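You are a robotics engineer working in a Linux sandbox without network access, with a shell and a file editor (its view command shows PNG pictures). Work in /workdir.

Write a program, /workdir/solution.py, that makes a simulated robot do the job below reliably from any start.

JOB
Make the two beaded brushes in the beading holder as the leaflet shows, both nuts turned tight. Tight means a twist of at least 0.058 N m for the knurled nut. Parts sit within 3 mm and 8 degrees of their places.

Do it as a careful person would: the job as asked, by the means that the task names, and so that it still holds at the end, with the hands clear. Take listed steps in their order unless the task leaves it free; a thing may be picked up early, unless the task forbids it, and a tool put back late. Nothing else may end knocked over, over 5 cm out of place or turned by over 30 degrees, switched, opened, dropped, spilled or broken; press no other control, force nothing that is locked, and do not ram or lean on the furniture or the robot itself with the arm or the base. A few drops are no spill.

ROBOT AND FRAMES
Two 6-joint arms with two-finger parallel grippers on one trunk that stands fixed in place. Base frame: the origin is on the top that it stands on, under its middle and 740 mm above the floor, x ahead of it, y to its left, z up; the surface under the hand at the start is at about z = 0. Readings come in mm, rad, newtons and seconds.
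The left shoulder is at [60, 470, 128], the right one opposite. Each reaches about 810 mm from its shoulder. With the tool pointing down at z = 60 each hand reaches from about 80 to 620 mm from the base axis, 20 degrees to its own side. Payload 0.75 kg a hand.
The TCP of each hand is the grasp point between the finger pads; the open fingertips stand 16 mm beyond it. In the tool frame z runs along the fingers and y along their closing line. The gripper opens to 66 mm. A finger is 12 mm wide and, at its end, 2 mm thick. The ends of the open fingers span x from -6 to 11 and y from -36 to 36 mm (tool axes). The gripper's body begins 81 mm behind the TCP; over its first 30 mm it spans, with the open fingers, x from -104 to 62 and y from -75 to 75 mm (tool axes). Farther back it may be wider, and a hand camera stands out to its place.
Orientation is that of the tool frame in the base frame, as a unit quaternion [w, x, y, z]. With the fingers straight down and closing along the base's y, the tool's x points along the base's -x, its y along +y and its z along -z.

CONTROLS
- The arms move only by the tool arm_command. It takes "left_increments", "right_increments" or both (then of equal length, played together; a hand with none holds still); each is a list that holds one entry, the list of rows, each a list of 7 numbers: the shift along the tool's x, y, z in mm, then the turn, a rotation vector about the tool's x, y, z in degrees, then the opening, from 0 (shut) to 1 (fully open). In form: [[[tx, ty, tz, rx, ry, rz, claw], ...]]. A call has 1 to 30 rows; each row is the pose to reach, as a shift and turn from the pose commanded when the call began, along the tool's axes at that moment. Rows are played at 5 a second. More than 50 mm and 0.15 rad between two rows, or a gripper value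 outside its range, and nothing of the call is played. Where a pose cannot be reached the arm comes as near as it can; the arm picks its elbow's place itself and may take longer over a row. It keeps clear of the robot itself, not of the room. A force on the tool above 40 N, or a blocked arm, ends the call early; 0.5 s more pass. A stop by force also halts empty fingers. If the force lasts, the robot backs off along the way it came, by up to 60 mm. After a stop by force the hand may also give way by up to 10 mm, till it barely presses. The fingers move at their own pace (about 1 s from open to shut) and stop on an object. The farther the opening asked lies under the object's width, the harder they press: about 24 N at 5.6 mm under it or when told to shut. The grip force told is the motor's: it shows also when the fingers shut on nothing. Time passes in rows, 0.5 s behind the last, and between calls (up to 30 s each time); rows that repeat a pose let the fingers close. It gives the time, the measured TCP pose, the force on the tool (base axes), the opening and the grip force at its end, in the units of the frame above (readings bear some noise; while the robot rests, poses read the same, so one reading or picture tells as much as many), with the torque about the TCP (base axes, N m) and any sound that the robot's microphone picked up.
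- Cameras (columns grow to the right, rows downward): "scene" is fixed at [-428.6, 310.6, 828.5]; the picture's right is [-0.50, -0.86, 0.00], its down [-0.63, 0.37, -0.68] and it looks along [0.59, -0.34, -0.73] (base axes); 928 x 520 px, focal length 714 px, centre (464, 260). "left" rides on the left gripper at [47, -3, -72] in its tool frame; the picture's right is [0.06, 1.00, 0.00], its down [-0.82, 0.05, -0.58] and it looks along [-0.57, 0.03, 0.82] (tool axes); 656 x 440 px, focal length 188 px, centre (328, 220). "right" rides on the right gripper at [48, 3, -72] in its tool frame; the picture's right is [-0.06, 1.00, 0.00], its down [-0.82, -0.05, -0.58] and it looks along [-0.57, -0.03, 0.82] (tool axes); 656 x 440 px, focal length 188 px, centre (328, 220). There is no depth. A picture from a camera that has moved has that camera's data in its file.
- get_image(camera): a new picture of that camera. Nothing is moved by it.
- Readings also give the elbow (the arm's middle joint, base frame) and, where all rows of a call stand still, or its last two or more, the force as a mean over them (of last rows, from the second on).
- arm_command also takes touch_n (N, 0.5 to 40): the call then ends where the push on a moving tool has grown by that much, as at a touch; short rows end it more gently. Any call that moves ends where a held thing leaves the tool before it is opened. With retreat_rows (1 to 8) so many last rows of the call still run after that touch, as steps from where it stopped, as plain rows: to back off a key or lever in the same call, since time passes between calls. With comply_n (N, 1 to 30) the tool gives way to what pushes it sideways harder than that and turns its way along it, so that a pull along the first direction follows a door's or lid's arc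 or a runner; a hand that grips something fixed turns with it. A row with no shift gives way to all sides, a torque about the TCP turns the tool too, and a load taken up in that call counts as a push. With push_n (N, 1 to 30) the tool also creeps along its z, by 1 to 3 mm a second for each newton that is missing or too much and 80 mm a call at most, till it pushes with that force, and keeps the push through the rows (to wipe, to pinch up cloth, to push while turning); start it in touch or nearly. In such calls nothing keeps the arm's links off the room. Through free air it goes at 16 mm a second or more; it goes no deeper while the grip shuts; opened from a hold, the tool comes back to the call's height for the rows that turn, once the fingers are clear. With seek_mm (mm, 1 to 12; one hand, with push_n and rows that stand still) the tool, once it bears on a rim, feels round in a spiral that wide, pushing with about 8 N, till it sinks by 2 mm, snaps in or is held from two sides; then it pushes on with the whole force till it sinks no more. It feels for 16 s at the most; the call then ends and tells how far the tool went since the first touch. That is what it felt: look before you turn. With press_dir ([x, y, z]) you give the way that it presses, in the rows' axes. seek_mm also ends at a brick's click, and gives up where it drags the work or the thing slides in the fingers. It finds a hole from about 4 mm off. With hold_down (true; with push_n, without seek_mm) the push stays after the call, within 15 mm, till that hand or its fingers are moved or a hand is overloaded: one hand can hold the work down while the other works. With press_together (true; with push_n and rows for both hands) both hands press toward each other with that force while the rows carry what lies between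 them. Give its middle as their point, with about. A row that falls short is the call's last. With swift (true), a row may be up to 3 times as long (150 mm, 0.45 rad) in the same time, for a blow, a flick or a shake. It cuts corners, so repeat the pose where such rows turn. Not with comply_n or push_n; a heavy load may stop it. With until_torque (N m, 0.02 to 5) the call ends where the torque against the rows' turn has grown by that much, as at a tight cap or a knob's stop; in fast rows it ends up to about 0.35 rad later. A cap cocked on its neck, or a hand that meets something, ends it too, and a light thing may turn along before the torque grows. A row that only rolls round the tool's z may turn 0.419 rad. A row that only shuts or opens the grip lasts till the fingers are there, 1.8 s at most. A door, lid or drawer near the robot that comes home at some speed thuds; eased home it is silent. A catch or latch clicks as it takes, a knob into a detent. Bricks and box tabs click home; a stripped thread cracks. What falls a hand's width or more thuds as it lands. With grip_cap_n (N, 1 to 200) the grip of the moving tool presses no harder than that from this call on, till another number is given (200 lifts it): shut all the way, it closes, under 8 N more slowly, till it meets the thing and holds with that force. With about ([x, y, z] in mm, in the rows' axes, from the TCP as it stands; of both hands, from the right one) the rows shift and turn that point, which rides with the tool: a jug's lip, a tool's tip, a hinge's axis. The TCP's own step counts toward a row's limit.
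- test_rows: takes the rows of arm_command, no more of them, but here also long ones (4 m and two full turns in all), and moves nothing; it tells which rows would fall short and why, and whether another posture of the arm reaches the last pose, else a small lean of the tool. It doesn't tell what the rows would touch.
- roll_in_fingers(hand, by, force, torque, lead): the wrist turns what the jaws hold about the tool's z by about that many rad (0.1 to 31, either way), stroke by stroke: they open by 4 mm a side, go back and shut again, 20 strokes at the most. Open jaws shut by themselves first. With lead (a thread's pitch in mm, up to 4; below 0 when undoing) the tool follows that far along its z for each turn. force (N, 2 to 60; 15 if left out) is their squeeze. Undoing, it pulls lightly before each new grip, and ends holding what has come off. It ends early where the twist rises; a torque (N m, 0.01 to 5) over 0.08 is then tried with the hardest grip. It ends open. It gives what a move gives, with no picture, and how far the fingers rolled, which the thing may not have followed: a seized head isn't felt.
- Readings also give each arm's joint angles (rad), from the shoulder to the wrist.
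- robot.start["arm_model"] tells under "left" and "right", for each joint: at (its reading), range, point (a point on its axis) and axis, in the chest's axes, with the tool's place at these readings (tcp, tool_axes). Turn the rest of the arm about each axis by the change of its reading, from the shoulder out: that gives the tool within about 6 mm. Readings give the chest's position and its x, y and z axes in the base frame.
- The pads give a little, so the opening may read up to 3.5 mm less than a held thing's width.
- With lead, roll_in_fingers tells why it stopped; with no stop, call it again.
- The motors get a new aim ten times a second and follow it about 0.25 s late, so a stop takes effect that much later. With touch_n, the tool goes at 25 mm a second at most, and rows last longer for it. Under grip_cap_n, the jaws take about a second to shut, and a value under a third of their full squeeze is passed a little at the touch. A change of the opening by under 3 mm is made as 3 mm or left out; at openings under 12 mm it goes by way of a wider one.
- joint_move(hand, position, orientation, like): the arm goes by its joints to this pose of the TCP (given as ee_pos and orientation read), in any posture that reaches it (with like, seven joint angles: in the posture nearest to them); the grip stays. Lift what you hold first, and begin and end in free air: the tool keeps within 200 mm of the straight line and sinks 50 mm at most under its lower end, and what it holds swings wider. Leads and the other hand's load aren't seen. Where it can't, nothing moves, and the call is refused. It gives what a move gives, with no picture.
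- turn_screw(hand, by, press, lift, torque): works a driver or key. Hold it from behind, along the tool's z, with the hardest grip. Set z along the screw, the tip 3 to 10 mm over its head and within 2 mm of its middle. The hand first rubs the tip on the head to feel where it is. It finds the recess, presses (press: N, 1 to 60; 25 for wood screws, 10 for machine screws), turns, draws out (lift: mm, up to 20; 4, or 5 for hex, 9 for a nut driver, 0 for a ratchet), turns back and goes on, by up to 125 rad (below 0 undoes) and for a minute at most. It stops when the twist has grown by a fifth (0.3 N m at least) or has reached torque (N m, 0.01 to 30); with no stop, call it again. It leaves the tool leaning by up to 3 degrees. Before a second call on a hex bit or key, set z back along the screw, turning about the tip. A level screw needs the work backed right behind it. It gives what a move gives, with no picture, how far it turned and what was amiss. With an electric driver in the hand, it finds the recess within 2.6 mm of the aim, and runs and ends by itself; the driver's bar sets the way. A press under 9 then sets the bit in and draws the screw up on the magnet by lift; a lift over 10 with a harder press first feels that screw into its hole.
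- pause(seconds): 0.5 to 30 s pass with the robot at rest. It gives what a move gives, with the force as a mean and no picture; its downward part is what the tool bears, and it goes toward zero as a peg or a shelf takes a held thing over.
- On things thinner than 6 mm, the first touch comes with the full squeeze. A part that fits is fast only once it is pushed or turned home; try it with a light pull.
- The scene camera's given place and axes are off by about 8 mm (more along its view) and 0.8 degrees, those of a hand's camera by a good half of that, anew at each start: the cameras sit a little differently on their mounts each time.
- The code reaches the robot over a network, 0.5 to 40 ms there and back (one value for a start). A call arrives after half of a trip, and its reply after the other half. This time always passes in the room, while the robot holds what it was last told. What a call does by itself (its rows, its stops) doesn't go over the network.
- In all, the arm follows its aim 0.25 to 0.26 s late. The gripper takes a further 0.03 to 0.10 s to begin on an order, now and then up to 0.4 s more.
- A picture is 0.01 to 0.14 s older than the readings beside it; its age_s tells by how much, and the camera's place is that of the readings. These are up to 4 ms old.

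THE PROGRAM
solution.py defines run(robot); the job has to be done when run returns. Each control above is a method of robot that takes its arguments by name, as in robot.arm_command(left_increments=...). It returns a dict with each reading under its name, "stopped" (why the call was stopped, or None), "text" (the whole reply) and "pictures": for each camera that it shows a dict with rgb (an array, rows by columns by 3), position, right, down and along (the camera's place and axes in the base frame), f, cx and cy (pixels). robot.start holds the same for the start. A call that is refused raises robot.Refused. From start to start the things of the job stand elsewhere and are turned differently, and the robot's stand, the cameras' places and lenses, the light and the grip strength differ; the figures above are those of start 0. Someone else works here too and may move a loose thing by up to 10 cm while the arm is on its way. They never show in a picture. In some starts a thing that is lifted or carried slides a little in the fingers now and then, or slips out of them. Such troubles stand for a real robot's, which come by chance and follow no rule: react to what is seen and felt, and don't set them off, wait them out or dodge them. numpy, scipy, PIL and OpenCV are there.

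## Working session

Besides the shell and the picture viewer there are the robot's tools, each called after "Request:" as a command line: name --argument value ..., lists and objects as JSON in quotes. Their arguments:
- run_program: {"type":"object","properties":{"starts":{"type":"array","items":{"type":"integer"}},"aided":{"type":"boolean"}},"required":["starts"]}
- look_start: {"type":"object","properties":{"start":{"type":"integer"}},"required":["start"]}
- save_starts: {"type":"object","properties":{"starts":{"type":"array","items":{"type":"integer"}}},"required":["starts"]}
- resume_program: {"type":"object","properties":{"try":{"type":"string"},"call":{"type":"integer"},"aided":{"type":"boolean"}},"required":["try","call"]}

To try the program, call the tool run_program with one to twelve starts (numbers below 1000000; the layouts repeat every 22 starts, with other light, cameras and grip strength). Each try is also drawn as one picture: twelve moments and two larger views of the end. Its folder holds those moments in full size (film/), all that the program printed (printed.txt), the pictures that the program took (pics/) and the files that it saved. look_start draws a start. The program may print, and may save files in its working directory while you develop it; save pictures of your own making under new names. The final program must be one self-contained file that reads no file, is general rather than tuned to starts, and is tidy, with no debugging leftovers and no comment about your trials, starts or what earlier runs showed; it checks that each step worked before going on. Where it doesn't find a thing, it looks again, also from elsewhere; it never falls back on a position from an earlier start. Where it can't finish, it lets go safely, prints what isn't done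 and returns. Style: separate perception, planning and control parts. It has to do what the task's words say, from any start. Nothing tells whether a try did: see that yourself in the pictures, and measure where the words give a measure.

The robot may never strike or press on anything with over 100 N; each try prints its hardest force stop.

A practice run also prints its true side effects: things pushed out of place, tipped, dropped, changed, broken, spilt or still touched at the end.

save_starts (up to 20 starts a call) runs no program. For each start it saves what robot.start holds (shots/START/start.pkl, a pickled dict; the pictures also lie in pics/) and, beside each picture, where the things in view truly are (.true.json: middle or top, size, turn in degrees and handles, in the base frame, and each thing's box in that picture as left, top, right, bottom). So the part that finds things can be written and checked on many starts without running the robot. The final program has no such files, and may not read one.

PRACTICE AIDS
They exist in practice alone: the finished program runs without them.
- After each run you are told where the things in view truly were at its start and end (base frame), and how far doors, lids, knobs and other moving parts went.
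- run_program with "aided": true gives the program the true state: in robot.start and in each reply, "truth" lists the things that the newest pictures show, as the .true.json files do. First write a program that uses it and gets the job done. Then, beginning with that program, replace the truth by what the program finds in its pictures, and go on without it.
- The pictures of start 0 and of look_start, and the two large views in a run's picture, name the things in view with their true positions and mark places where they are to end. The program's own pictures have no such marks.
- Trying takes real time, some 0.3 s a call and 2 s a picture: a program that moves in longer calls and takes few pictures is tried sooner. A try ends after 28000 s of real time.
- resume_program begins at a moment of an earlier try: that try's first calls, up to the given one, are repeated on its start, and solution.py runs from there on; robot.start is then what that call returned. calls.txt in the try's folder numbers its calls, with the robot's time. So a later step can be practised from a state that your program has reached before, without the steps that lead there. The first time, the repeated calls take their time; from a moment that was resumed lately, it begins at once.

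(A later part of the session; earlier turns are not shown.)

Request:
run_program --starts '[206,207,208,209,210,211,212,213,214,215,216,217]'

```text
start 206: the program ran to its end; ended at 901 s after 588 calls; force stops 0; side effects: none; picture: runs/045_start206/film.png
truly, at the start (base frame, mm): pink blush brush middle [172.0, -247.0, 26.0], turned -90.0 degrees; pink round bead middle [41.0, 100.0, 9.0], turned -83.0 degrees; gold disc bead middle [55.0, 310.0, 5.0], turned 70.0 degrees; white cube bead middle [258.0, 166.0, 8.0], turned -152.0 degrees; purple barrel bead middle [301.0, 32.0, 10.0], turned -79.0 degrees; brown contour brush middle [172.0, -323.0, 26.0], turned -90.0 degrees; teal cube bead middle [91.0, 25.0, 8.0], turned -138.0 degrees; silver disc bead middle [253.0, -39.0, 5.0], turned 56.0 degrees; blue round bead middle [297.0, 390.0, 9.0], turned -33.0 degrees; knurled nut middle [370.0, -459.0, 9.0], turned -95.0 degrees; knurled nut middle [237.0, -412.0, 9.0], turned -94.0 degrees; leaflet middle [452.0, -147.0, 133.0], turned -95.0 degrees; green cube bead middle [194.0, 171.0, 16.0], turned -90.0 degrees; red round bead middle [136.0, 225.0, 17.0], turned -90.0 degrees; magnifying glass middle [665.0, 500.0, 9.0], turned -70.0 degrees
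truly, at the end (base frame, mm): pink blush brush middle [165.0, -8.0, 76.0], turned 91.0 degrees; pink round bead middle [165.0, -8.0, 81.0], turned -67.0 degrees; gold disc bead middle [165.0, -8.0, 95.0], turned 101.0 degrees; white cube bead middle [165.0, -8.0, 108.0], turned 178.0 degrees; purple barrel bead middle [165.0, -8.0, 126.0], turned -83.0 degrees; brown contour brush middle [165.0, -93.0, 76.0], turned -89.0 degrees; teal cube bead middle [164.0, -93.0, 80.0], turned 179.0 degrees; silver disc bead middle [165.0, -93.0, 113.0], turned 68.0 degrees; blue round bead middle [165.0, -93.0, 127.0], turned -62.0 degrees; knurled nut middle [165.0, -93.0, 144.0], turned -140.0 degrees; knurled nut middle [165.0, -8.0, 144.0], turned 53.0 degrees; red round bead middle [136.0, 225.0, 17.0], turned -90.0 degrees; green cube bead middle [194.0, 171.0, 16.0], turned -90.0 degrees; leaflet middle [452.0, -147.0, 133.0], turned -95.0 degrees; notebook middle [625.0, -620.0, 7.0], turned -95.0 degrees
Trouble with the white cube bead: the white cube bead isn't where it was.
The left nut is tightened to 0.12 N m.
The right nut is tightened to 0.14 N m.
Both brushes are made.

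start 207: the program ran to its end; ended at 925 s after 615 calls; force stops 0; side effects: none; picture: runs/045_start207/film.png
truly, at the start (base frame, mm): pink blush brush middle [172.0, -247.0, 26.0], turned -90.0 degrees; pink round bead middle [255.0, -55.0, 9.0], turned -168.0 degrees; gold disc bead middle [321.0, 228.0, 5.0], turned -117.0 degrees; white cube bead middle [305.0, 169.0, 8.0], turned 85.0 degrees; purple barrel bead middle [353.0, 109.0, 10.0], turned -103.0 degrees; brown contour brush middle [172.0, -323.0, 26.0], turned -90.0 degrees; teal cube bead middle [232.0, 16.0, 8.0], turned 73.0 degrees; yellow barrel bead middle [-10.0, 92.0, 10.0], turned -1.0 degrees; silver disc bead middle [243.0, -101.0, 5.0], turned 172.0 degrees; blue round bead middle [354.0, 299.0, 9.0], turned 28.0 degrees; knurled nut middle [2.0, -201.0, 9.0], turned 137.0 degrees; knurled nut middle [183.0, -439.0, 9.0], turned -62.0 degrees; leaflet middle [436.0, -133.0, 133.0], turned -87.0 degrees; green cube bead middle [194.0, 171.0, 16.0], turned -90.0 degrees; red round bead middle [136.0, 225.0, 17.0], turned -90.0 degrees
truly, at the end (base frame, mm): pink blush brush middle [164.0, -9.0, 76.0], turned 90.0 degrees; pink round bead middle [165.0, -9.0, 81.0], turned -154.0 degrees; gold disc bead middle [165.0, -9.0, 95.0], turned -144.0 degrees; white cube bead middle [165.0, -9.0, 108.0], turned 90.0 degrees; purple barrel bead middle [165.0, -9.0, 126.0], turned -135.0 degrees; brown contour brush middle [164.0, -93.0, 76.0], turned -91.0 degrees; teal cube bead middle [164.0, -93.0, 80.0], turned 93.0 degrees; yellow barrel bead middle [164.0, -93.0, 98.0], turned -13.0 degrees; silver disc bead middle [165.0, -93.0, 113.0], turned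 172.0 degrees; blue round bead middle [165.0, -93.0, 127.0], turned -36.0 degrees; knurled nut middle [164.0, -93.0, 144.0], turned 131.0 degrees; knurled nut middle [164.0, -9.0, 144.0], turned 44.0 degrees; red round bead middle [136.0, 225.0, 17.0], turned -90.0 degrees; green cube bead middle [194.0, 171.0, 16.0], turned -90.0 degrees; leaflet middle [436.0, -133.0, 133.0], turned -87.0 degrees; notebook middle [625.0, -620.0, 7.0], turned -95.0 degrees
The knurled nut seems to have slid in the fingers.
Trouble with the knurled nut: the knurled nut doesn't go in as it is held.
The left nut is tightened to 0.12 N m.
The right nut is tightened to 0.15 N m.
Both brushes are made.

start 208: the program ran to its end; ended at 891 s after 558 calls; force stops 0; side effects: none; picture: runs/045_start208/film.png
truly, at the start (base frame, mm): pink blush brush middle [172.0, -247.0, 26.0], turned -90.0 degrees; pink round bead middle [325.0, 356.0, 9.0], turned 38.0 degrees; gold disc bead middle [280.0, 286.0, 5.0], turned -176.0 degrees; white cube bead middle [293.0, -66.0, 8.0], turned -74.0 degrees; purple barrel bead middle [-28.0, 135.0, 10.0], turned 82.0 degrees; brown contour brush middle [172.0, -323.0, 26.0], turned -90.0 degrees; teal cube bead middle [281.0, 170.0, 8.0], turned 168.0 degrees; yellow barrel bead middle [202.0, -182.0, 10.0], turned -80.0 degrees; silver disc bead middle [79.0, -5.0, 5.0], turned -153.0 degrees; blue round bead middle [209.0, 425.0, 9.0], turned -111.0 degrees; knurled nut middle [-13.0, -321.0, 9.0], turned -126.0 degrees; knurled nut middle [282.0, -184.0, 9.0], turned 154.0 degrees; leaflet middle [439.0, -135.0, 133.0], turned -90.0 degrees; green cube bead middle [194.0, 171.0, 16.0], turned -90.0 degrees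; red round bead middle [136.0, 225.0, 17.0], turned -90.0 degrees
truly, at the end (base frame, mm): pink blush brush middle [165.0, -8.0, 76.0], turned 92.0 degrees; pink round bead middle [165.0, -8.0, 81.0], turned -28.0 degrees; gold disc bead middle [165.0, -8.0, 95.0], turned 152.0 degrees; white cube bead middle [164.0, -8.0, 108.0], turned -93.0 degrees; purple barrel bead middle [165.0, -8.0, 126.0], turned 107.0 degrees; brown contour brush middle [165.0, -92.0, 76.0], turned -89.0 degrees; teal cube bead middle [165.0, -91.0, 80.0], turned -178.0 degrees; yellow barrel bead middle [165.0, -92.0, 98.0], turned -66.0 degrees; silver disc bead middle [165.0, -92.0, 113.0], turned -161.0 degrees; blue round bead middle [165.0, -92.0, 127.0], turned -67.0 degrees; knurled nut middle [165.0, -8.0, 144.0], turned -66.0 degrees; knurled nut middle [165.0, -92.0, 144.0], turned -93.0 degrees; red round bead middle [136.0, 225.0, 17.0], turned -90.0 degrees; green cube bead middle [194.0, 171.0, 16.0], turned -90.0 degrees; leaflet middle [439.0, -135.0, 133.0], turned -90.0 degrees; notebook middle [625.0, -620.0, 7.0], turned -95.0 degrees
Trouble with the knurled nut: the knurled nut isn't where it was.
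The left nut is tightened to 0.15 N m.
The right nut is tightened to 0.11 N m.
Both brushes are made.

start 209: the program ran to its end; ended at 1060 s after 696 calls; force stops 0; side effects: none; picture: runs/045_start209/film.png
truly, at the start (base frame, mm): pink blush brush middle [172.0, -247.0, 26.0], turned -90.0 degrees; pink round bead middle [57.0, 276.0, 9.0], turned -106.0 degrees; gold disc bead middle [80.0, 92.0, 5.0], turned -140.0 degrees; white cube bead middle [378.0, 207.0, 8.0], turned 65.0 degrees; purple barrel bead middle [312.0, -70.0, 10.0], turned 27.0 degrees; brown contour brush middle [172.0, -323.0, 26.0], turned -90.0 degrees; teal cube bead middle [335.0, 62.0, 8.0], turned 2.0 degrees; yellow barrel bead middle [289.0, 41.0, 10.0], turned 178.0 degrees; silver disc bead middle [397.0, 311.0, 5.0], turned 102.0 degrees; blue round bead middle [99.0, 2.0, 9.0], turned 97.0 degrees; knurled nut middle [37.0, -70.0, 9.0], turned -6.0 degrees; knurled nut middle [-38.0, -348.0, 9.0], turned 2.0 degrees; leaflet middle [462.0, -50.0, 133.0], turned -92.0 degrees; green cube bead middle [194.0, 171.0, 16.0], turned -90.0 degrees; red round bead middle [136.0, 225.0, 17.0], turned -90.0 degrees
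truly, at the end (base frame, mm): pink blush brush middle [165.0, -9.0, 76.0], turned 90.0 degrees; pink round bead middle [166.0, -9.0, 81.0], turned -109.0 degrees; gold disc bead middle [166.0, -9.0, 95.0], turned -133.0 degrees; white cube bead middle [166.0, -9.0, 108.0], turned -1.0 degrees; purple barrel bead middle [166.0, -9.0, 126.0], turned 37.0 degrees; brown contour brush middle [165.0, -92.0, 76.0], turned -88.0 degrees; teal cube bead middle [165.0, -91.0, 80.0], turned -1.0 degrees; silver disc bead middle [165.0, -91.0, 113.0], turned 39.0 degrees; blue round bead middle [165.0, -91.0, 127.0], turned 93.0 degrees; knurled nut middle [165.0, -92.0, 144.0], turned 119.0 degrees; knurled nut middle [165.0, -9.0, 144.0], turned 101.0 degrees; red round bead middle [136.0, 225.0, 17.0], turned -90.0 degrees; green cube bead middle [194.0, 171.0, 16.0], turned -90.0 degrees; notebook middle [625.0, -620.0, 7.0], turned -95.0 degrees
Trouble with the knurled nut: the way down isn't free.
Trouble with the knurled nut: the way down isn't free.
The left nut is tightened to 0.13 N m.
The right nut is tightened to 0.16 N m.
Both brushes are made.

start 210: the program ran to its end; ended at 784 s after 504 calls; force stops 0; side effects: none; picture: runs/045_start210/film.png
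truly, at the start (base frame, mm): pink blush brush middle [172.0, -247.0, 26.0], turned -90.0 degrees; pink round bead middle [243.0, -60.0, 9.0], turned -63.0 degrees; gold disc bead middle [285.0, 380.0, 5.0], turned -151.0 degrees; white cube bead middle [24.0, 212.0, 8.0], turned -102.0 degrees; purple barrel bead middle [210.0, 131.0, 18.0], turned 71.0 degrees; brown contour brush middle [172.0, -323.0, 26.0], turned -90.0 degrees; teal cube bead middle [264.0, 262.0, 8.0], turned -143.0 degrees; yellow barrel bead middle [143.0, 127.0, 18.0], turned -7.0 degrees; silver disc bead middle [248.0, 30.0, 5.0], turned -124.0 degrees; blue round bead middle [333.0, 348.0, 9.0], turned 179.0 degrees; knurled nut middle [-18.0, -192.0, 9.0], turned 90.0 degrees; knurled nut middle [262.0, -127.0, 9.0], turned -24.0 degrees; notebook middle [625.0, -620.0, 7.0], turned -95.0 degrees; red round bead middle [136.0, 225.0, 17.0], turned -90.0 degrees; green cube bead middle [194.0, 171.0, 16.0], turned -90.0 degrees; magnifying glass middle [665.0, 500.0, 9.0], turned -70.0 degrees
truly, at the end (base frame, mm): pink blush brush middle [165.0, -8.0, 76.0], turned 92.0 degrees; pink round bead middle [166.0, -8.0, 81.0], turned -55.0 degrees; gold disc bead middle [166.0, -8.0, 95.0], turned 139.0 degrees; white cube bead middle [166.0, -8.0, 108.0], turned -94.0 degrees; purple barrel bead middle [166.0, -8.0, 126.0], turned 53.0 degrees; brown contour brush middle [164.0, -91.0, 76.0], turned -89.0 degrees; teal cube bead middle [164.0, -92.0, 80.0], turned 90.0 degrees; yellow barrel bead middle [164.0, -92.0, 98.0], turned -20.0 degrees; silver disc bead middle [164.0, -92.0, 113.0], turned -113.0 degrees; blue round bead middle [164.0, -92.0, 127.0], turned 129.0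 degrees; knurled nut middle [165.0, -8.0, 144.0], turned -125.0 degrees; knurled nut middle [164.0, -91.0, 144.0], turned 40.0 degrees; red round bead middle [136.0, 225.0, 17.0], turned -90.0 degrees; green cube bead middle [194.0, 171.0, 16.0], turned -90.0 degrees; notebook middle [625.0, -620.0, 7.0], turned -95.0 degrees; leaflet middle [439.0, 64.0, 133.0], turned -83.0 degrees
The left nut is tightened to 0.11 N m.
The right nut is tightened to 0.12 N m.
Both brushes are made.

start 211: the program ran to its end; ended at 1123 s after 706 calls; force stops 0; side effects: none; picture: runs/045_start211/film.png
truly, at the start (base frame, mm): pink blush brush middle [172.0, -147.0, 26.0], turned -90.0 degrees; pink round bead middle [35.0, 176.0, 9.0], turned -66.0 degrees; gold disc bead middle [225.0, 160.0, 5.0], turned -165.0 degrees; white cube bead middle [233.0, -18.0, 8.0], turned -3.0 degrees; purple barrel bead middle [240.0, 306.0, 10.0], turned 75.0 degrees; brown contour brush middle [172.0, -223.0, 26.0], turned -90.0 degrees; teal cube bead middle [398.0, 448.0, 8.0], turned 26.0 degrees; yellow barrel bead middle [67.0, 297.0, 10.0], turned 75.0 degrees; silver disc bead middle [153.0, 383.0, 13.0], turned -157.0 degrees; blue round bead middle [281.0, 414.0, 9.0], turned 148.0 degrees; knurled nut middle [24.0, -334.0, 9.0], turned 99.0 degrees; green cube bead middle [194.0, 271.0, 16.0], turned -90.0 degrees; red round bead middle [136.0, 325.0, 17.0], turned -90.0 degrees; notebook middle [625.0, -520.0, 7.0], turned -95.0 degrees; leaflet middle [416.0, -58.0, 133.0], turned -74.0 degrees
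truly, at the end (base frame, mm): pink blush brush middle [165.0, 92.0, 76.0], turned 89.0 degrees; pink round bead middle [166.0, 92.0, 81.0], turned -50.0 degrees; gold disc bead middle [165.0, 92.0, 95.0], turned -178.0 degrees; white cube bead middle [165.0, 92.0, 108.0], turned 2.0 degrees; purple barrel bead middle [165.0, 92.0, 126.0], turned 41.0 degrees; brown contour brush middle [165.0, 8.0, 76.0], turned 90.0 degrees; teal cube bead middle [165.0, 8.0, 80.0], turned -90.0 degrees; yellow barrel bead middle [165.0, 8.0, 98.0], turned 90.0 degrees; silver disc bead middle [165.0, 8.0, 113.0], turned -99.0 degrees; blue round bead middle [165.0, 8.0, 127.0], turned 85.0 degrees; knurled nut middle [165.0, 92.0, 144.0], turned -23.0 degrees; knurled nut middle [165.0, 8.0, 144.0], turned -65.0 degrees; red round bead middle [136.0, 325.0, 17.0], turned -90.0 degrees; green cube bead middle [194.0, 271.0, 16.0], turned -90.0 degrees; notebook middle [625.0, -520.0, 7.0], turned -95.0 degrees; leaflet middle [416.0, -58.0, 133.0], turned -74.0 degrees
Trouble with the silver disc bead: out of reach.
Trouble with the silver disc bead: the way down isn't free.
Trouble with the silver disc bead: out of reach.
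Trouble with the knurled nut: the way down isn't free.
Trouble with the knurled nut: the way down isn't free.
The left nut is tightened to 0.15 N m.
Trouble with the knurled nut: the knurled nut doesn't go in as it is held.
The right nut is tightened to 0.17 N m.
Both brushes are made.

start 212: the program ran to its end; ended at 995 s after 620 calls; force stops 0; side effects: none; picture: runs/045_start212/film.png
truly, at the start (base frame, mm): pink blush brush middle [128.0, 147.0, 26.0], turned 90.0 degrees; pink round bead middle [327.0, -393.0, 9.0], turned 120.0 degrees; gold disc bead middle [42.0, -73.0, 5.0], turned -105.0 degrees; white cube bead middle [3.0, -193.0, 8.0], turned -47.0 degrees; purple barrel bead middle [338.0, -252.0, 10.0], turned 93.0 degrees; brown contour brush middle [128.0, 223.0, 26.0], turned 90.0 degrees; teal cube bead middle [264.0, -166.0, 8.0], turned -6.0 degrees; silver disc bead middle [285.0, 18.0, 5.0], turned -94.0 degrees; blue round bead middle [43.0, -234.0, 9.0], turned 66.0 degrees; knurled nut middle [129.0, 357.0, 9.0], turned 163.0 degrees; knurled nut middle [11.0, 156.0, 9.0], turned 114.0 degrees; red round bead middle [164.0, -325.0, 17.0], turned 90.0 degrees; green cube bead middle [106.0, -271.0, 16.0], turned 90.0 degrees
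truly, at the end (base frame, mm): pink blush brush middle [135.0, -91.0, 76.0], turned 90.0 degrees; pink round bead middle [136.0, -91.0, 81.0], turned 174.0 degrees; gold disc bead middle [136.0, -91.0, 95.0], turned -129.0 degrees; white cube bead middle [136.0, -91.0, 108.0], turned -91.0 degrees; purple barrel bead middle [136.0, -91.0, 126.0], turned 117.0 degrees; brown contour brush middle [134.0, -8.0, 76.0], turned 92.0 degrees; teal cube bead middle [135.0, -8.0, 80.0], turned 0.0 degrees; silver disc bead middle [134.0, -8.0, 113.0], turned -82.0 degrees; blue round bead middle [134.0, -9.0, 127.0], turned 55.0 degrees; knurled nut middle [134.0, -8.0, 144.0], turned -73.0 degrees; knurled nut middle [135.0, -91.0, 144.0], turned 91.0 degrees; red round bead middle [164.0, -325.0, 17.0], turned 90.0 degrees; green cube bead middle [106.0, -271.0, 16.0], turned 90.0 degrees
The left nut is tightened to 0.11 N m.
The right nut is tightened to 0.15 N m.
Both brushes are made.

start 213: the program ran to its end; ended at 1245 s after 845 calls; force stops 0; side effects: none; picture: runs/045_start213/film.png
truly, at the start (base frame, mm): pink blush brush middle [172.0, -247.0, 26.0], turned -90.0 degrees; pink round bead middle [144.0, 309.0, 17.0], turned 123.0 degrees; gold disc bead middle [34.0, 169.0, 5.0], turned 98.0 degrees; white cube bead middle [391.0, 173.0, 8.0], turned 64.0 degrees; purple barrel bead middle [259.0, -41.0, 10.0], turned 120.0 degrees; brown contour brush middle [172.0, -323.0, 26.0], turned -90.0 degrees; teal cube bead middle [323.0, 284.0, 8.0], turned -20.0 degrees; yellow barrel bead middle [68.0, 311.0, 10.0], turned 134.0 degrees; silver disc bead middle [317.0, 412.0, 5.0], turned 139.0 degrees; blue round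 bead middle [227.0, 50.0, 9.0], turned 117.0 degrees; knurled nut middle [-28.0, -343.0, 9.0], turned -128.0 degrees; knurled nut middle [245.0, -167.0, 9.0], turned -35.0 degrees; leaflet middle [450.0, -108.0, 133.0], turned -99.0 degrees; green cube bead middle [194.0, 171.0, 16.0], turned -90.0 degrees; red round bead middle [136.0, 225.0, 17.0], turned -90.0 degrees
truly, at the end (base frame, mm): pink blush brush middle [165.0, -8.0, 76.0], turned 90.0 degrees; gold disc bead middle [165.0, -7.0, 95.0], turned 106.0 degrees; white cube bead middle [165.0, -7.0, 108.0], turned -1.0 degrees; purple barrel bead middle [165.0, -8.0, 126.0], turned 118.0 degrees; brown contour brush middle [166.0, -93.0, 76.0], turned -91.0 degrees; teal cube bead middle [165.0, -93.0, 80.0], turned 2.0 degrees; silver disc bead middle [165.0, -93.0, 113.0], turned 39.0 degrees; blue round bead middle [165.0, -93.0, 127.0], turned 122.0 degrees; knurled nut middle [165.0, -8.0, 144.0], turned -160.0 degrees; knurled nut middle [166.0, -93.0, 144.0], turned -142.0 degrees; red round bead middle [136.0, 225.0, 17.0], turned -90.0 degrees; green cube bead middle [194.0, 171.0, 16.0], turned -90.0 degrees; leaflet middle [450.0, -108.0, 133.0], turned -99.0 degrees; notebook middle [625.0, -620.0, 7.0], turned -95.0 degrees
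Trouble with the white cube bead: the white cube bead isn't where it was.
Trouble with the knurled nut: the way down isn't free.
Trouble with the knurled nut: the way down isn't free.
Trouble with the knurled nut: the knurled nut doesn't go in as it is held.
The left nut is tightened to 0.20 N m.
The right nut is tightened to 0.15 N m.
Both brushes are made.

start 214: the program ran to its end; ended at 817 s after 526 calls; force stops 0; side effects: none; picture: runs/045_start214/film.png
truly, at the start (base frame, mm): pink blush brush middle [172.0, -247.0, 26.0], turned -90.0 degrees; pink round bead middle [163.0, 122.0, 17.0], turned 1.0 degrees; gold disc bead middle [47.0, 173.0, 5.0], turned 56.0 degrees; white cube bead middle [151.0, 281.0, 16.0], turned 28.0 degrees; purple barrel bead middle [21.0, 76.0, 10.0], turned -106.0 degrees; brown contour brush middle [172.0, -323.0, 26.0], turned -90.0 degrees; teal cube bead middle [22.0, 228.0, 8.0], turned 71.0 degrees; yellow barrel bead middle [71.0, -73.0, 10.0], turned 10.0 degrees; silver disc bead middle [243.0, -163.0, 5.0], turned 21.0 degrees; blue round bead middle [317.0, 129.0, 9.0], turned 111.0 degrees; knurled nut middle [320.0, -74.0, 9.0], turned -35.0 degrees; knurled nut middle [256.0, -95.0, 9.0], turned 58.0 degrees; green cube bead middle [194.0, 171.0, 16.0], turned -90.0 degrees; red round bead middle [136.0, 225.0, 17.0], turned -90.0 degrees; notebook middle [625.0, -620.0, 7.0], turned -95.0 degrees; leaflet middle [484.0, -9.0, 133.0], turned -88.0 degrees
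truly, at the end (base frame, mm): pink blush brush middle [165.0, -8.0, 76.0], turned 91.0 degrees; pink round bead middle [165.0, -9.0, 81.0], turned -1.0 degrees; gold disc bead middle [165.0, -8.0, 95.0], turned 71.0 degrees; white cube bead middle [165.0, -8.0, 108.0], turned -4.0 degrees; purple barrel bead middle [165.0, -8.0, 126.0], turned -83.0 degrees; brown contour brush middle [164.0, -92.0, 76.0], turned -90.0 degrees; teal cube bead middle [164.0, -93.0, 80.0], turned 180.0 degrees; silver disc bead middle [164.0, -93.0, 113.0], turned 36.0 degrees; blue round bead middle [164.0, -93.0, 127.0], turned 80.0 degrees; knurled nut middle [165.0, -8.0, 144.0], turned -4.0 degrees; knurled nut middle [164.0, -92.0, 144.0], turned -135.0 degrees; red round bead middle [136.0, 225.0, 17.0], turned -90.0 degrees; green cube bead middle [194.0, 171.0, 16.0], turned -90.0 degrees; notebook middle [625.0, -620.0, 7.0], turned -95.0 degrees
The left nut is tightened to 0.13 N m.
The right nut is tightened to 0.13 N m.
Both brushes are made.

start 215: the program ran to its end; ended at 1000 s after 657 calls; force stops 0; side effects: none; picture: runs/045_start215/film.png
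truly, at the start (base frame, mm): pink blush brush middle [172.0, -197.0, 26.0], turned -90.0 degrees; pink round bead middle [25.0, 335.0, 9.0], turned 148.0 degrees; gold disc bead middle [356.0, 384.0, 5.0], turned -70.0 degrees; white cube bead middle [229.0, 21.0, 8.0], turned 153.0 degrees; purple barrel bead middle [178.0, 168.0, 18.0], turned 90.0 degrees; brown contour brush middle [172.0, -273.0, 26.0], turned -90.0 degrees; teal cube bead middle [57.0, 272.0, 8.0], turned -2.0 degrees; yellow barrel bead middle [336.0, 199.0, 10.0], turned -84.0 degrees; silver disc bead middle [378.0, 198.0, 5.0], turned 176.0 degrees; blue round bead middle [179.0, 342.0, 17.0], turned -12.0 degrees; knurled nut middle [150.0, -354.0, 9.0], turned 61.0 degrees; knurled nut middle [55.0, -181.0, 9.0], turned -82.0 degrees; notebook middle [625.0, -570.0, 7.0], turned -95.0 degrees; magnifying glass middle [665.0, 550.0, 9.0], turned -70.0 degrees; green cube bead middle [194.0, 221.0, 16.0], turned -90.0 degrees; red round bead middle [136.0, 275.0, 17.0], turned -90.0 degrees
truly, at the end (base frame, mm): pink blush brush middle [165.0, 43.0, 76.0], turned 91.0 degrees; gold disc bead middle [165.0, 43.0, 95.0], turned -134.0 degrees; white cube bead middle [165.0, 43.0, 108.0], turned 178.0 degrees; brown contour brush middle [165.0, -41.0, 76.0], turned 88.0 degrees; teal cube bead middle [165.0, -41.0, 80.0], turned 3.0 degrees; yellow barrel bead middle [165.0, -41.0, 98.0], turned -112.0 degrees; silver disc bead middle [165.0, -41.0, 113.0], turned 132.0 degrees; blue round bead middle [165.0, -41.0, 127.0], turned -157.0 degrees; knurled nut middle [165.0, 43.0, 144.0], turned 36.0 degrees; knurled nut middle [165.0, -41.0, 144.0], turned 148.0 degrees; red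 round bead middle [136.0, 275.0, 17.0], turned -90.0 degrees; green cube bead middle [194.0, 221.0, 16.0], turned -90.0 degrees; notebook middle [625.0, -570.0, 7.0], turned -95.0 degrees; leaflet middle [470.0, -73.0, 133.0], turned -97.0 degrees
Trouble with the knurled nut: the way down isn't free.
The left nut is tightened to 0.17 N m.
The right nut is tightened to 0.15 N m.
Both brushes are made.

start 216: the program ran to its end; ended at 882 s after 581 calls; force stops 0; side effects: none; picture: runs/045_start216/film.png
truly, at the start (base frame, mm): pink blush brush middle [172.0, -147.0, 26.0], turned -90.0 degrees; pink round bead middle [231.0, 42.0, 9.0], turned 163.0 degrees; gold disc bead middle [332.0, 335.0, 5.0], turned 80.0 degrees; white cube bead middle [97.0, -21.0, 8.0], turned -37.0 degrees; brown contour brush middle [172.0, -223.0, 26.0], turned -90.0 degrees; teal cube bead middle [291.0, 486.0, 8.0], turned 155.0 degrees; silver disc bead middle [40.0, 104.0, 5.0], turned -42.0 degrees; blue round bead middle [159.0, 378.0, 17.0], turned -70.0 degrees; knurled nut middle [22.0, -78.0, 9.0], turned -10.0 degrees; knurled nut middle [243.0, -7.0, 9.0], turned -50.0 degrees; notebook middle [625.0, -520.0, 7.0], turned -95.0 degrees; green cube bead middle [194.0, 271.0, 16.0], turned -90.0 degrees; red round bead middle [136.0, 325.0, 17.0], turned -90.0 degrees; magnifying glass middle [665.0, 600.0, 9.0], turned -70.0 degrees; leaflet middle [458.0, -56.0, 133.0], turned -82.0 degrees
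truly, at the end (base frame, mm): pink blush brush middle [165.0, 92.0, 76.0], turned 90.0 degrees; pink round bead middle [165.0, 92.0, 81.0], turned 163.0 degrees; gold disc bead middle [166.0, 92.0, 95.0], turned 38.0 degrees; white cube bead middle [166.0, 92.0, 108.0], turned -91.0 degrees; purple barrel bead middle [166.0, 92.0, 126.0], turned -53.0 degrees; brown contour brush middle [165.0, 7.0, 76.0], turned 87.0 degrees; teal cube bead middle [165.0, 7.0, 80.0], turned 93.0 degrees; yellow barrel bead middle [165.0, 8.0, 98.0], turned 6.0 degrees; silver disc bead middle [164.0, 8.0, 113.0], turned -22.0 degrees; blue round bead middle [164.0, 8.0, 127.0], turned -35.0 degrees; knurled nut middle [165.0, 92.0, 144.0], turned 172.0 degrees; knurled nut middle [165.0, 7.0, 144.0], turned 139.0 degrees; red round bead middle [136.0, 325.0, 17.0], turned -90.0 degrees; green cube bead middle [194.0, 271.0, 16.0], turned -90.0 degrees; notebook middle [625.0, -520.0, 7.0], turned -95.0 degrees
Trouble with the purple barrel bead: the way down isn't free.
The left nut is tightened to 0.19 N m.
The right nut is tightened to 0.14 N m.
Both brushes are made.

start 217: the program ran to its end; ended at 847 s after 544 calls; force stops 0; side effects: none; picture: runs/045_start217/film.png
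truly, at the start (base frame, mm): pink blush brush middle [172.0, -147.0, 26.0], turned -90.0 degrees; pink round bead middle [260.0, 111.0, 9.0], turned 175.0 degrees; gold disc bead middle [279.0, 338.0, 5.0], turned 26.0 degrees; white cube bead middle [272.0, 56.0, 8.0], turned 32.0 degrees; purple barrel bead middle [259.0, 215.0, 10.0], turned 28.0 degrees; brown contour brush middle [172.0, -223.0, 26.0], turned -90.0 degrees; teal cube bead middle [47.0, 276.0, 8.0], turned 66.0 degrees; yellow barrel bead middle [126.0, 263.0, 18.0], turned 27.0 degrees; silver disc bead middle [327.0, 194.0, 5.0], turned 2.0 degrees; blue round bead middle [313.0, 258.0, 9.0], turned -39.0 degrees; knurled nut middle [42.0, -254.0, 9.0], turned 177.0 degrees; notebook middle [625.0, -520.0, 7.0], turned -95.0 degrees; green cube bead middle [194.0, 271.0, 16.0], turned -90.0 degrees; red round bead middle [136.0, 325.0, 17.0], turned -90.0 degrees; leaflet middle [416.0, -61.0, 133.0], turned -88.0 degrees
truly, at the end (base frame, mm): pink blush brush middle [165.0, 92.0, 76.0], turned 90.0 degrees; pink round bead middle [165.0, 92.0, 81.0], turned 149.0 degrees; gold disc bead middle [165.0, 92.0, 95.0], turned -21.0 degrees; white cube bead middle [165.0, 92.0, 108.0], turned -1.0 degrees; purple barrel bead middle [165.0, 92.0, 126.0], turned 11.0 degrees; brown contour brush middle [165.0, 8.0, 76.0], turned 91.0 degrees; teal cube bead middle [165.0, 9.0, 80.0], turned 88.0 degrees; yellow barrel bead middle [165.0, 9.0, 98.0], turned 30.0 degrees; silver disc bead middle [164.0, 9.0, 113.0], turned -35.0 degrees; blue round bead middle [165.0, 9.0, 127.0], turned -73.0 degrees; knurled nut middle [165.0, 92.0, 144.0], turned -108.0 degrees; knurled nut middle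 [165.0, 8.0, 144.0], turned -54.0 degrees; red round bead middle [136.0, 325.0, 17.0], turned -90.0 degrees; green cube bead middle [194.0, 271.0, 16.0], turned -90.0 degrees; notebook middle [625.0, -520.0, 7.0], turned -95.0 degrees; leaflet middle [416.0, -61.0, 133.0], turned -88.0 degrees
The pink blush brush seems to have slid in the fingers.
The left nut is tightened to 0.11 N m.
The right nut is tightened to 0.23 N m.
Both brushes are made.
```

```bash
cd /workdir && python fin.py 045; ls v/fin045.png
```

```text
v/fin045.png
```

View /workdir/runs/045_start213/film.png

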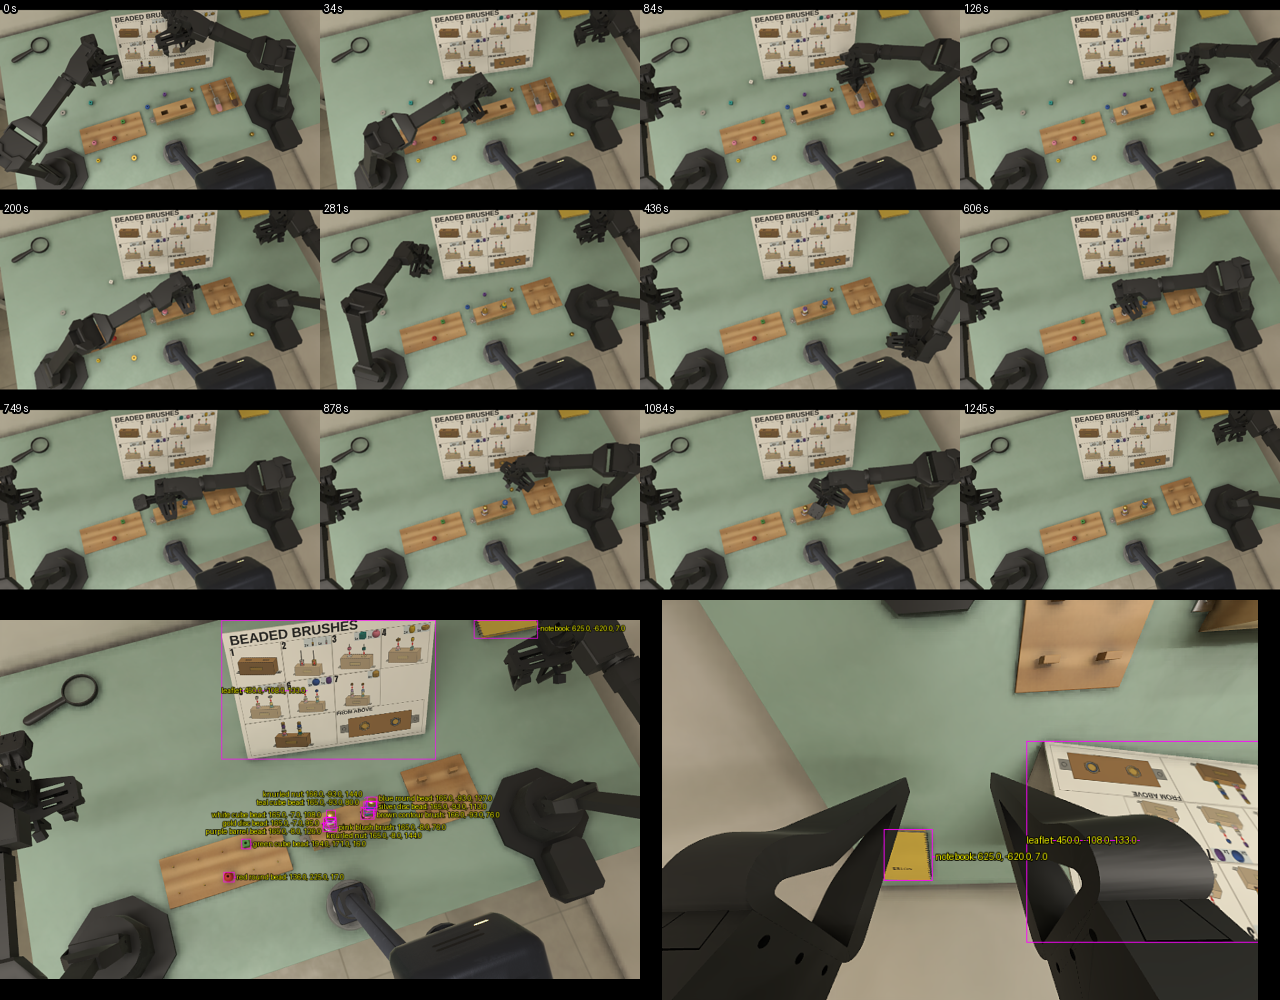

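View /workdir/v/fin045.png

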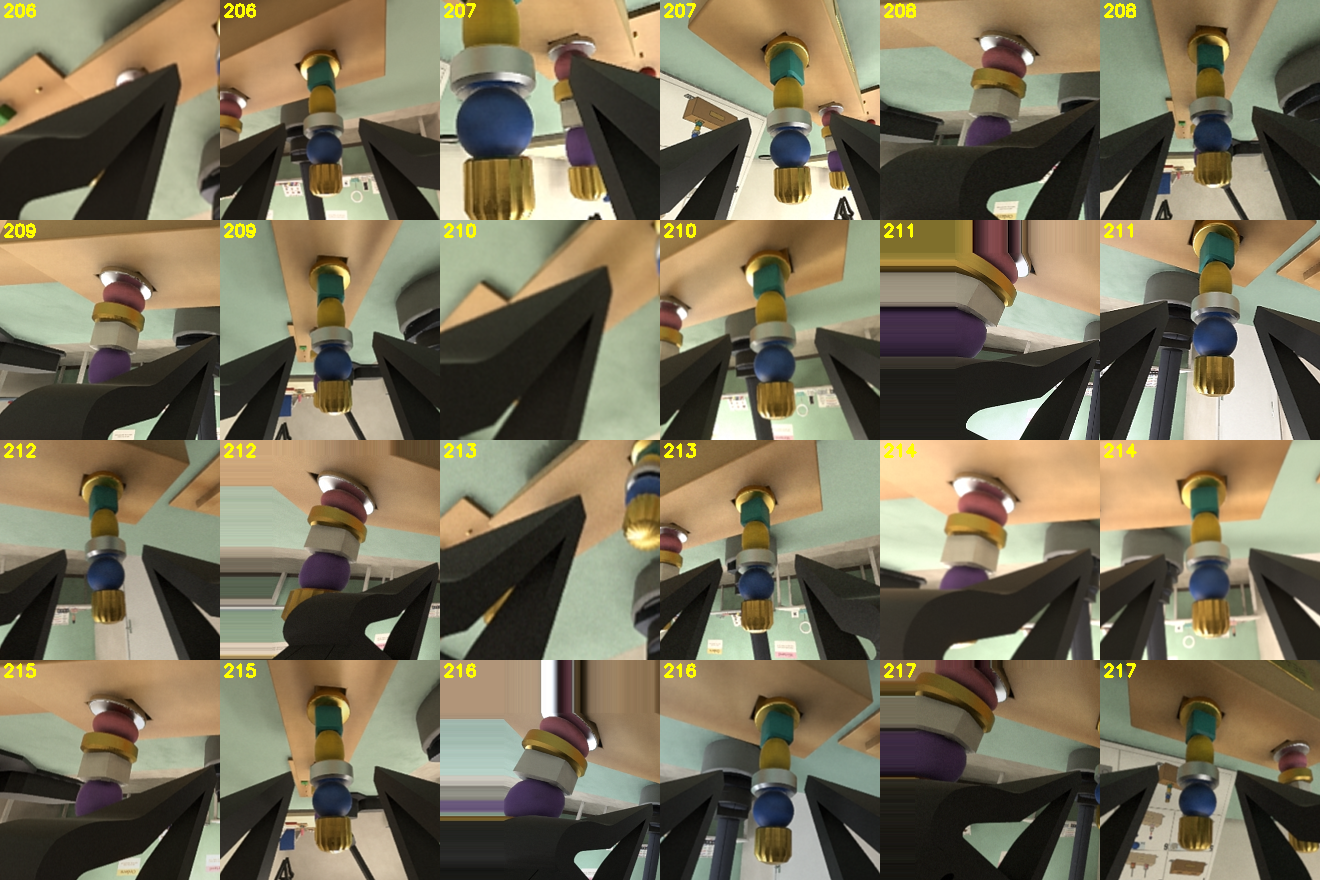

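```bash
cd /workdir && cmp solution.py old/solution_ctx10d.py && echo unchanged; grep -nE "open\(|pickle|np\.load|imread|imwrite|truth|\.save|TODO|debug|start [0-9]|run [0-9]{3}|layout" solution.py | head -20; echo ---; grep -nE "^import|^from" solution.py; echo ---; grep -n "print(" solution.py; echo ---; sed -n 1,40p solution.py; tail -60 solution.py
```

```text
unchanged
409:    """What lies between an arm's readings and the truth: each joint's zero and its flex under the arm's
1491:    def __init__(self, layout):
1492:        cells = carry(layout.station, grid(np.arange(*WORK_X, 20), np.arange(*WORK_Y, 20), 9))
1493:        cells[:, Z] += [layout.floor(cell) for cell in cells]
1494:        self.cells = cells[distances(layout.screens(), cells).min(axis=1) > 7]
1907:    def __init__(self, layout, chains, dazzled):
1908:        self.layout, self.chains, self.dazzled = layout, chains, dazzled
1912:        """A planner for a layout that differs from the present one."""
1913:        return Planner(replace(self.layout, **changes), self.chains, self.dazzled)
1917:        return Space(self.chains[hand], self.layout.solids(*but) + arm_solids(other, parking(other)), opening)
1927:        screens = [solid for solid in self.layout.screens()
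1943:        width, floor = thing.kind.shape.width, self.layout.floor(thing.middle)
1965:        target = Target(self.layout.seat(side, level) @ spins(shape), floor, descent, side)
1970:        cells = cells[(cells[:, Z] < 10) & in_work_area(self.layout.station, cells, 100)] * (1, 1, 0)
1971:        low, high = (distances(self.layout.solids(thing), cells + z * UP).min(axis=1) for z in (10, 110))
1999:        for number, spot in enumerate(self.staging_spots(thing, place(self.layout.seat(side, level)), cells)):
2013:        others = self.supposing(stock=Stock([each for each in self.layout.stock.things if each is not thing]))
2052:        tools = self.layout.seat(side, NUT_LEVEL) @ spins(NUT) @ inverse(NUT_HOLD)
2061:        poses = shift(z=1.5) @ self.layout.seat(side, level) @ turn(Z, yaws)
2081:        grasps, floor = exact_grasps(thing.kind.shape, thing.pose), self.layout.floor(thing.middle)
---
14:import itertools
15:from contextlib import contextmanager, suppress
16:from copy import copy
17:from dataclasses import dataclass, field, replace
18:from functools import cached_property
20:import cv2
21:import numpy as np
22:from scipy import ndimage
23:from scipy.sparse.csgraph import dijkstra
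24:from scipy.spatial.transform import Rotation
---
2636:                print(f"The {self.kind.name} seems to have slid in the fingers.")
3032:            print(f"Trouble with the {thing.kind.name}: {trouble}.")
3058:                print(f"The {side} nut is tightened to {screwing.twist:.2f} N m.")
3061:                print(f"Trouble with the {side} nut: {trouble}.")
3085:        print(f"Giving up: {trouble}.")
3087:    print(job.report())
---
"""Makes the two beaded brushes in the beading holder.

Parts of this file:
  GEOMETRY    poses and simple solids
  FACTS       sizes of the things, and the leaflet's recipe
  KINEMATICS  the arm's model and its calibration
  PERCEPTION  finding the station, the leaflet, the parts and what a hand holds
  PLANNING    clearance, paths and grasps
  CONTROL     moving the arms
  JOB         the steps of the leaflet, each one checked

Lengths are in mm and angles in rad. A pose is a 4 x 4 matrix; most functions take stacks of them.
"""
import itertools
from contextlib import contextmanager, suppress
from copy import copy
from dataclasses import dataclass, field, replace
from functools import cached_property

import cv2
import numpy as np
from scipy import ndimage
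from scipy.sparse.csgraph import dijkstra
from scipy.spatial.transform import Rotation


class Trouble(Exception):
    """A step has not worked."""


# What ends a step: a trouble, or a computation that breaks down on what it is given.
FAILURES = (Trouble, ValueError, IndexError, cv2.error)


# ======================================================================================================
# GEOMETRY
# ======================================================================================================

X, Y, Z = 0, 1, 2
DEG = np.pi / 180
            else:
                handling.set_down()
            return side is not None
        except FAILURES as trouble:
            print(f"Trouble with the {thing.kind.name}: {trouble}.")
            has_left, spot = handling.was_taken and not handling.is_holding, place(handling.arm.tool)
            if has_left or isinstance(trouble, Lost):
                self.finder.miss(spot)
            else:
                self.bench.planner.shunned.append(transfer.take)
            handling.back_off()
            return has_left and side is not None and length((spot - place(self.layout.seat(*step)))[:2]) < 40

    def is_seated(self, side, level, view=None):
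        """Looks whether a part is at its seat, and takes note of that."""
        self.layout.levels[side] = level + 1
        if self.finder.is_mounted(side, level, view):
            return True
        self.layout.levels[side] = max(level, 1)
        self.finder.miss(place(self.layout.seat(side, level)))
        return False

    def fasten(self, side):
        """Tightens a nut that sits on its rod, with the cube under it square."""
        for attempt in range(4):
            screwing = Screwing(self.bench, self.finder, side)
            try:
                screwing.tighten()
                if attempt == 3 or not Squaring(screwing).run():
                    self.faults.append(f"the {side} brush or its cube may not be square with the holder")
                print(f"The {side} nut is tightened to {screwing.twist:.2f} N m.")
                return
            except FAILURES as trouble:
                print(f"Trouble with the {side} nut: {trouble}.")
                if not self.is_seated(side, NUT_LEVEL):
                    self.bring_to_seat(side, NUT_LEVEL)
        raise Trouble(f"the {side} nut can't be tightened")

    def withdraw(self):
        """Takes the hands clear of the work."""
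        for arm in sorted(self.bench.arms.values(), key=self.bench.is_parked) if self.layout else ():
            try:
                self.bench.park(arm)
            except Interrupted:
                with suppress(Interrupted):
                    self.bench.rise(arm)

    def report(self):
        left = [f"{RECIPE[side][level].name} ({side})" for side, level in self.to_do] + self.faults
        return "Not done: " + "; ".join(left) + "." if left else "Both brushes are made."


def run(robot):
    job = Job(robot)
    try:
        job.run()
    except FAILURES as trouble:
        print(f"Giving up: {trouble}.")
    job.withdraw()
    print(job.report())
```

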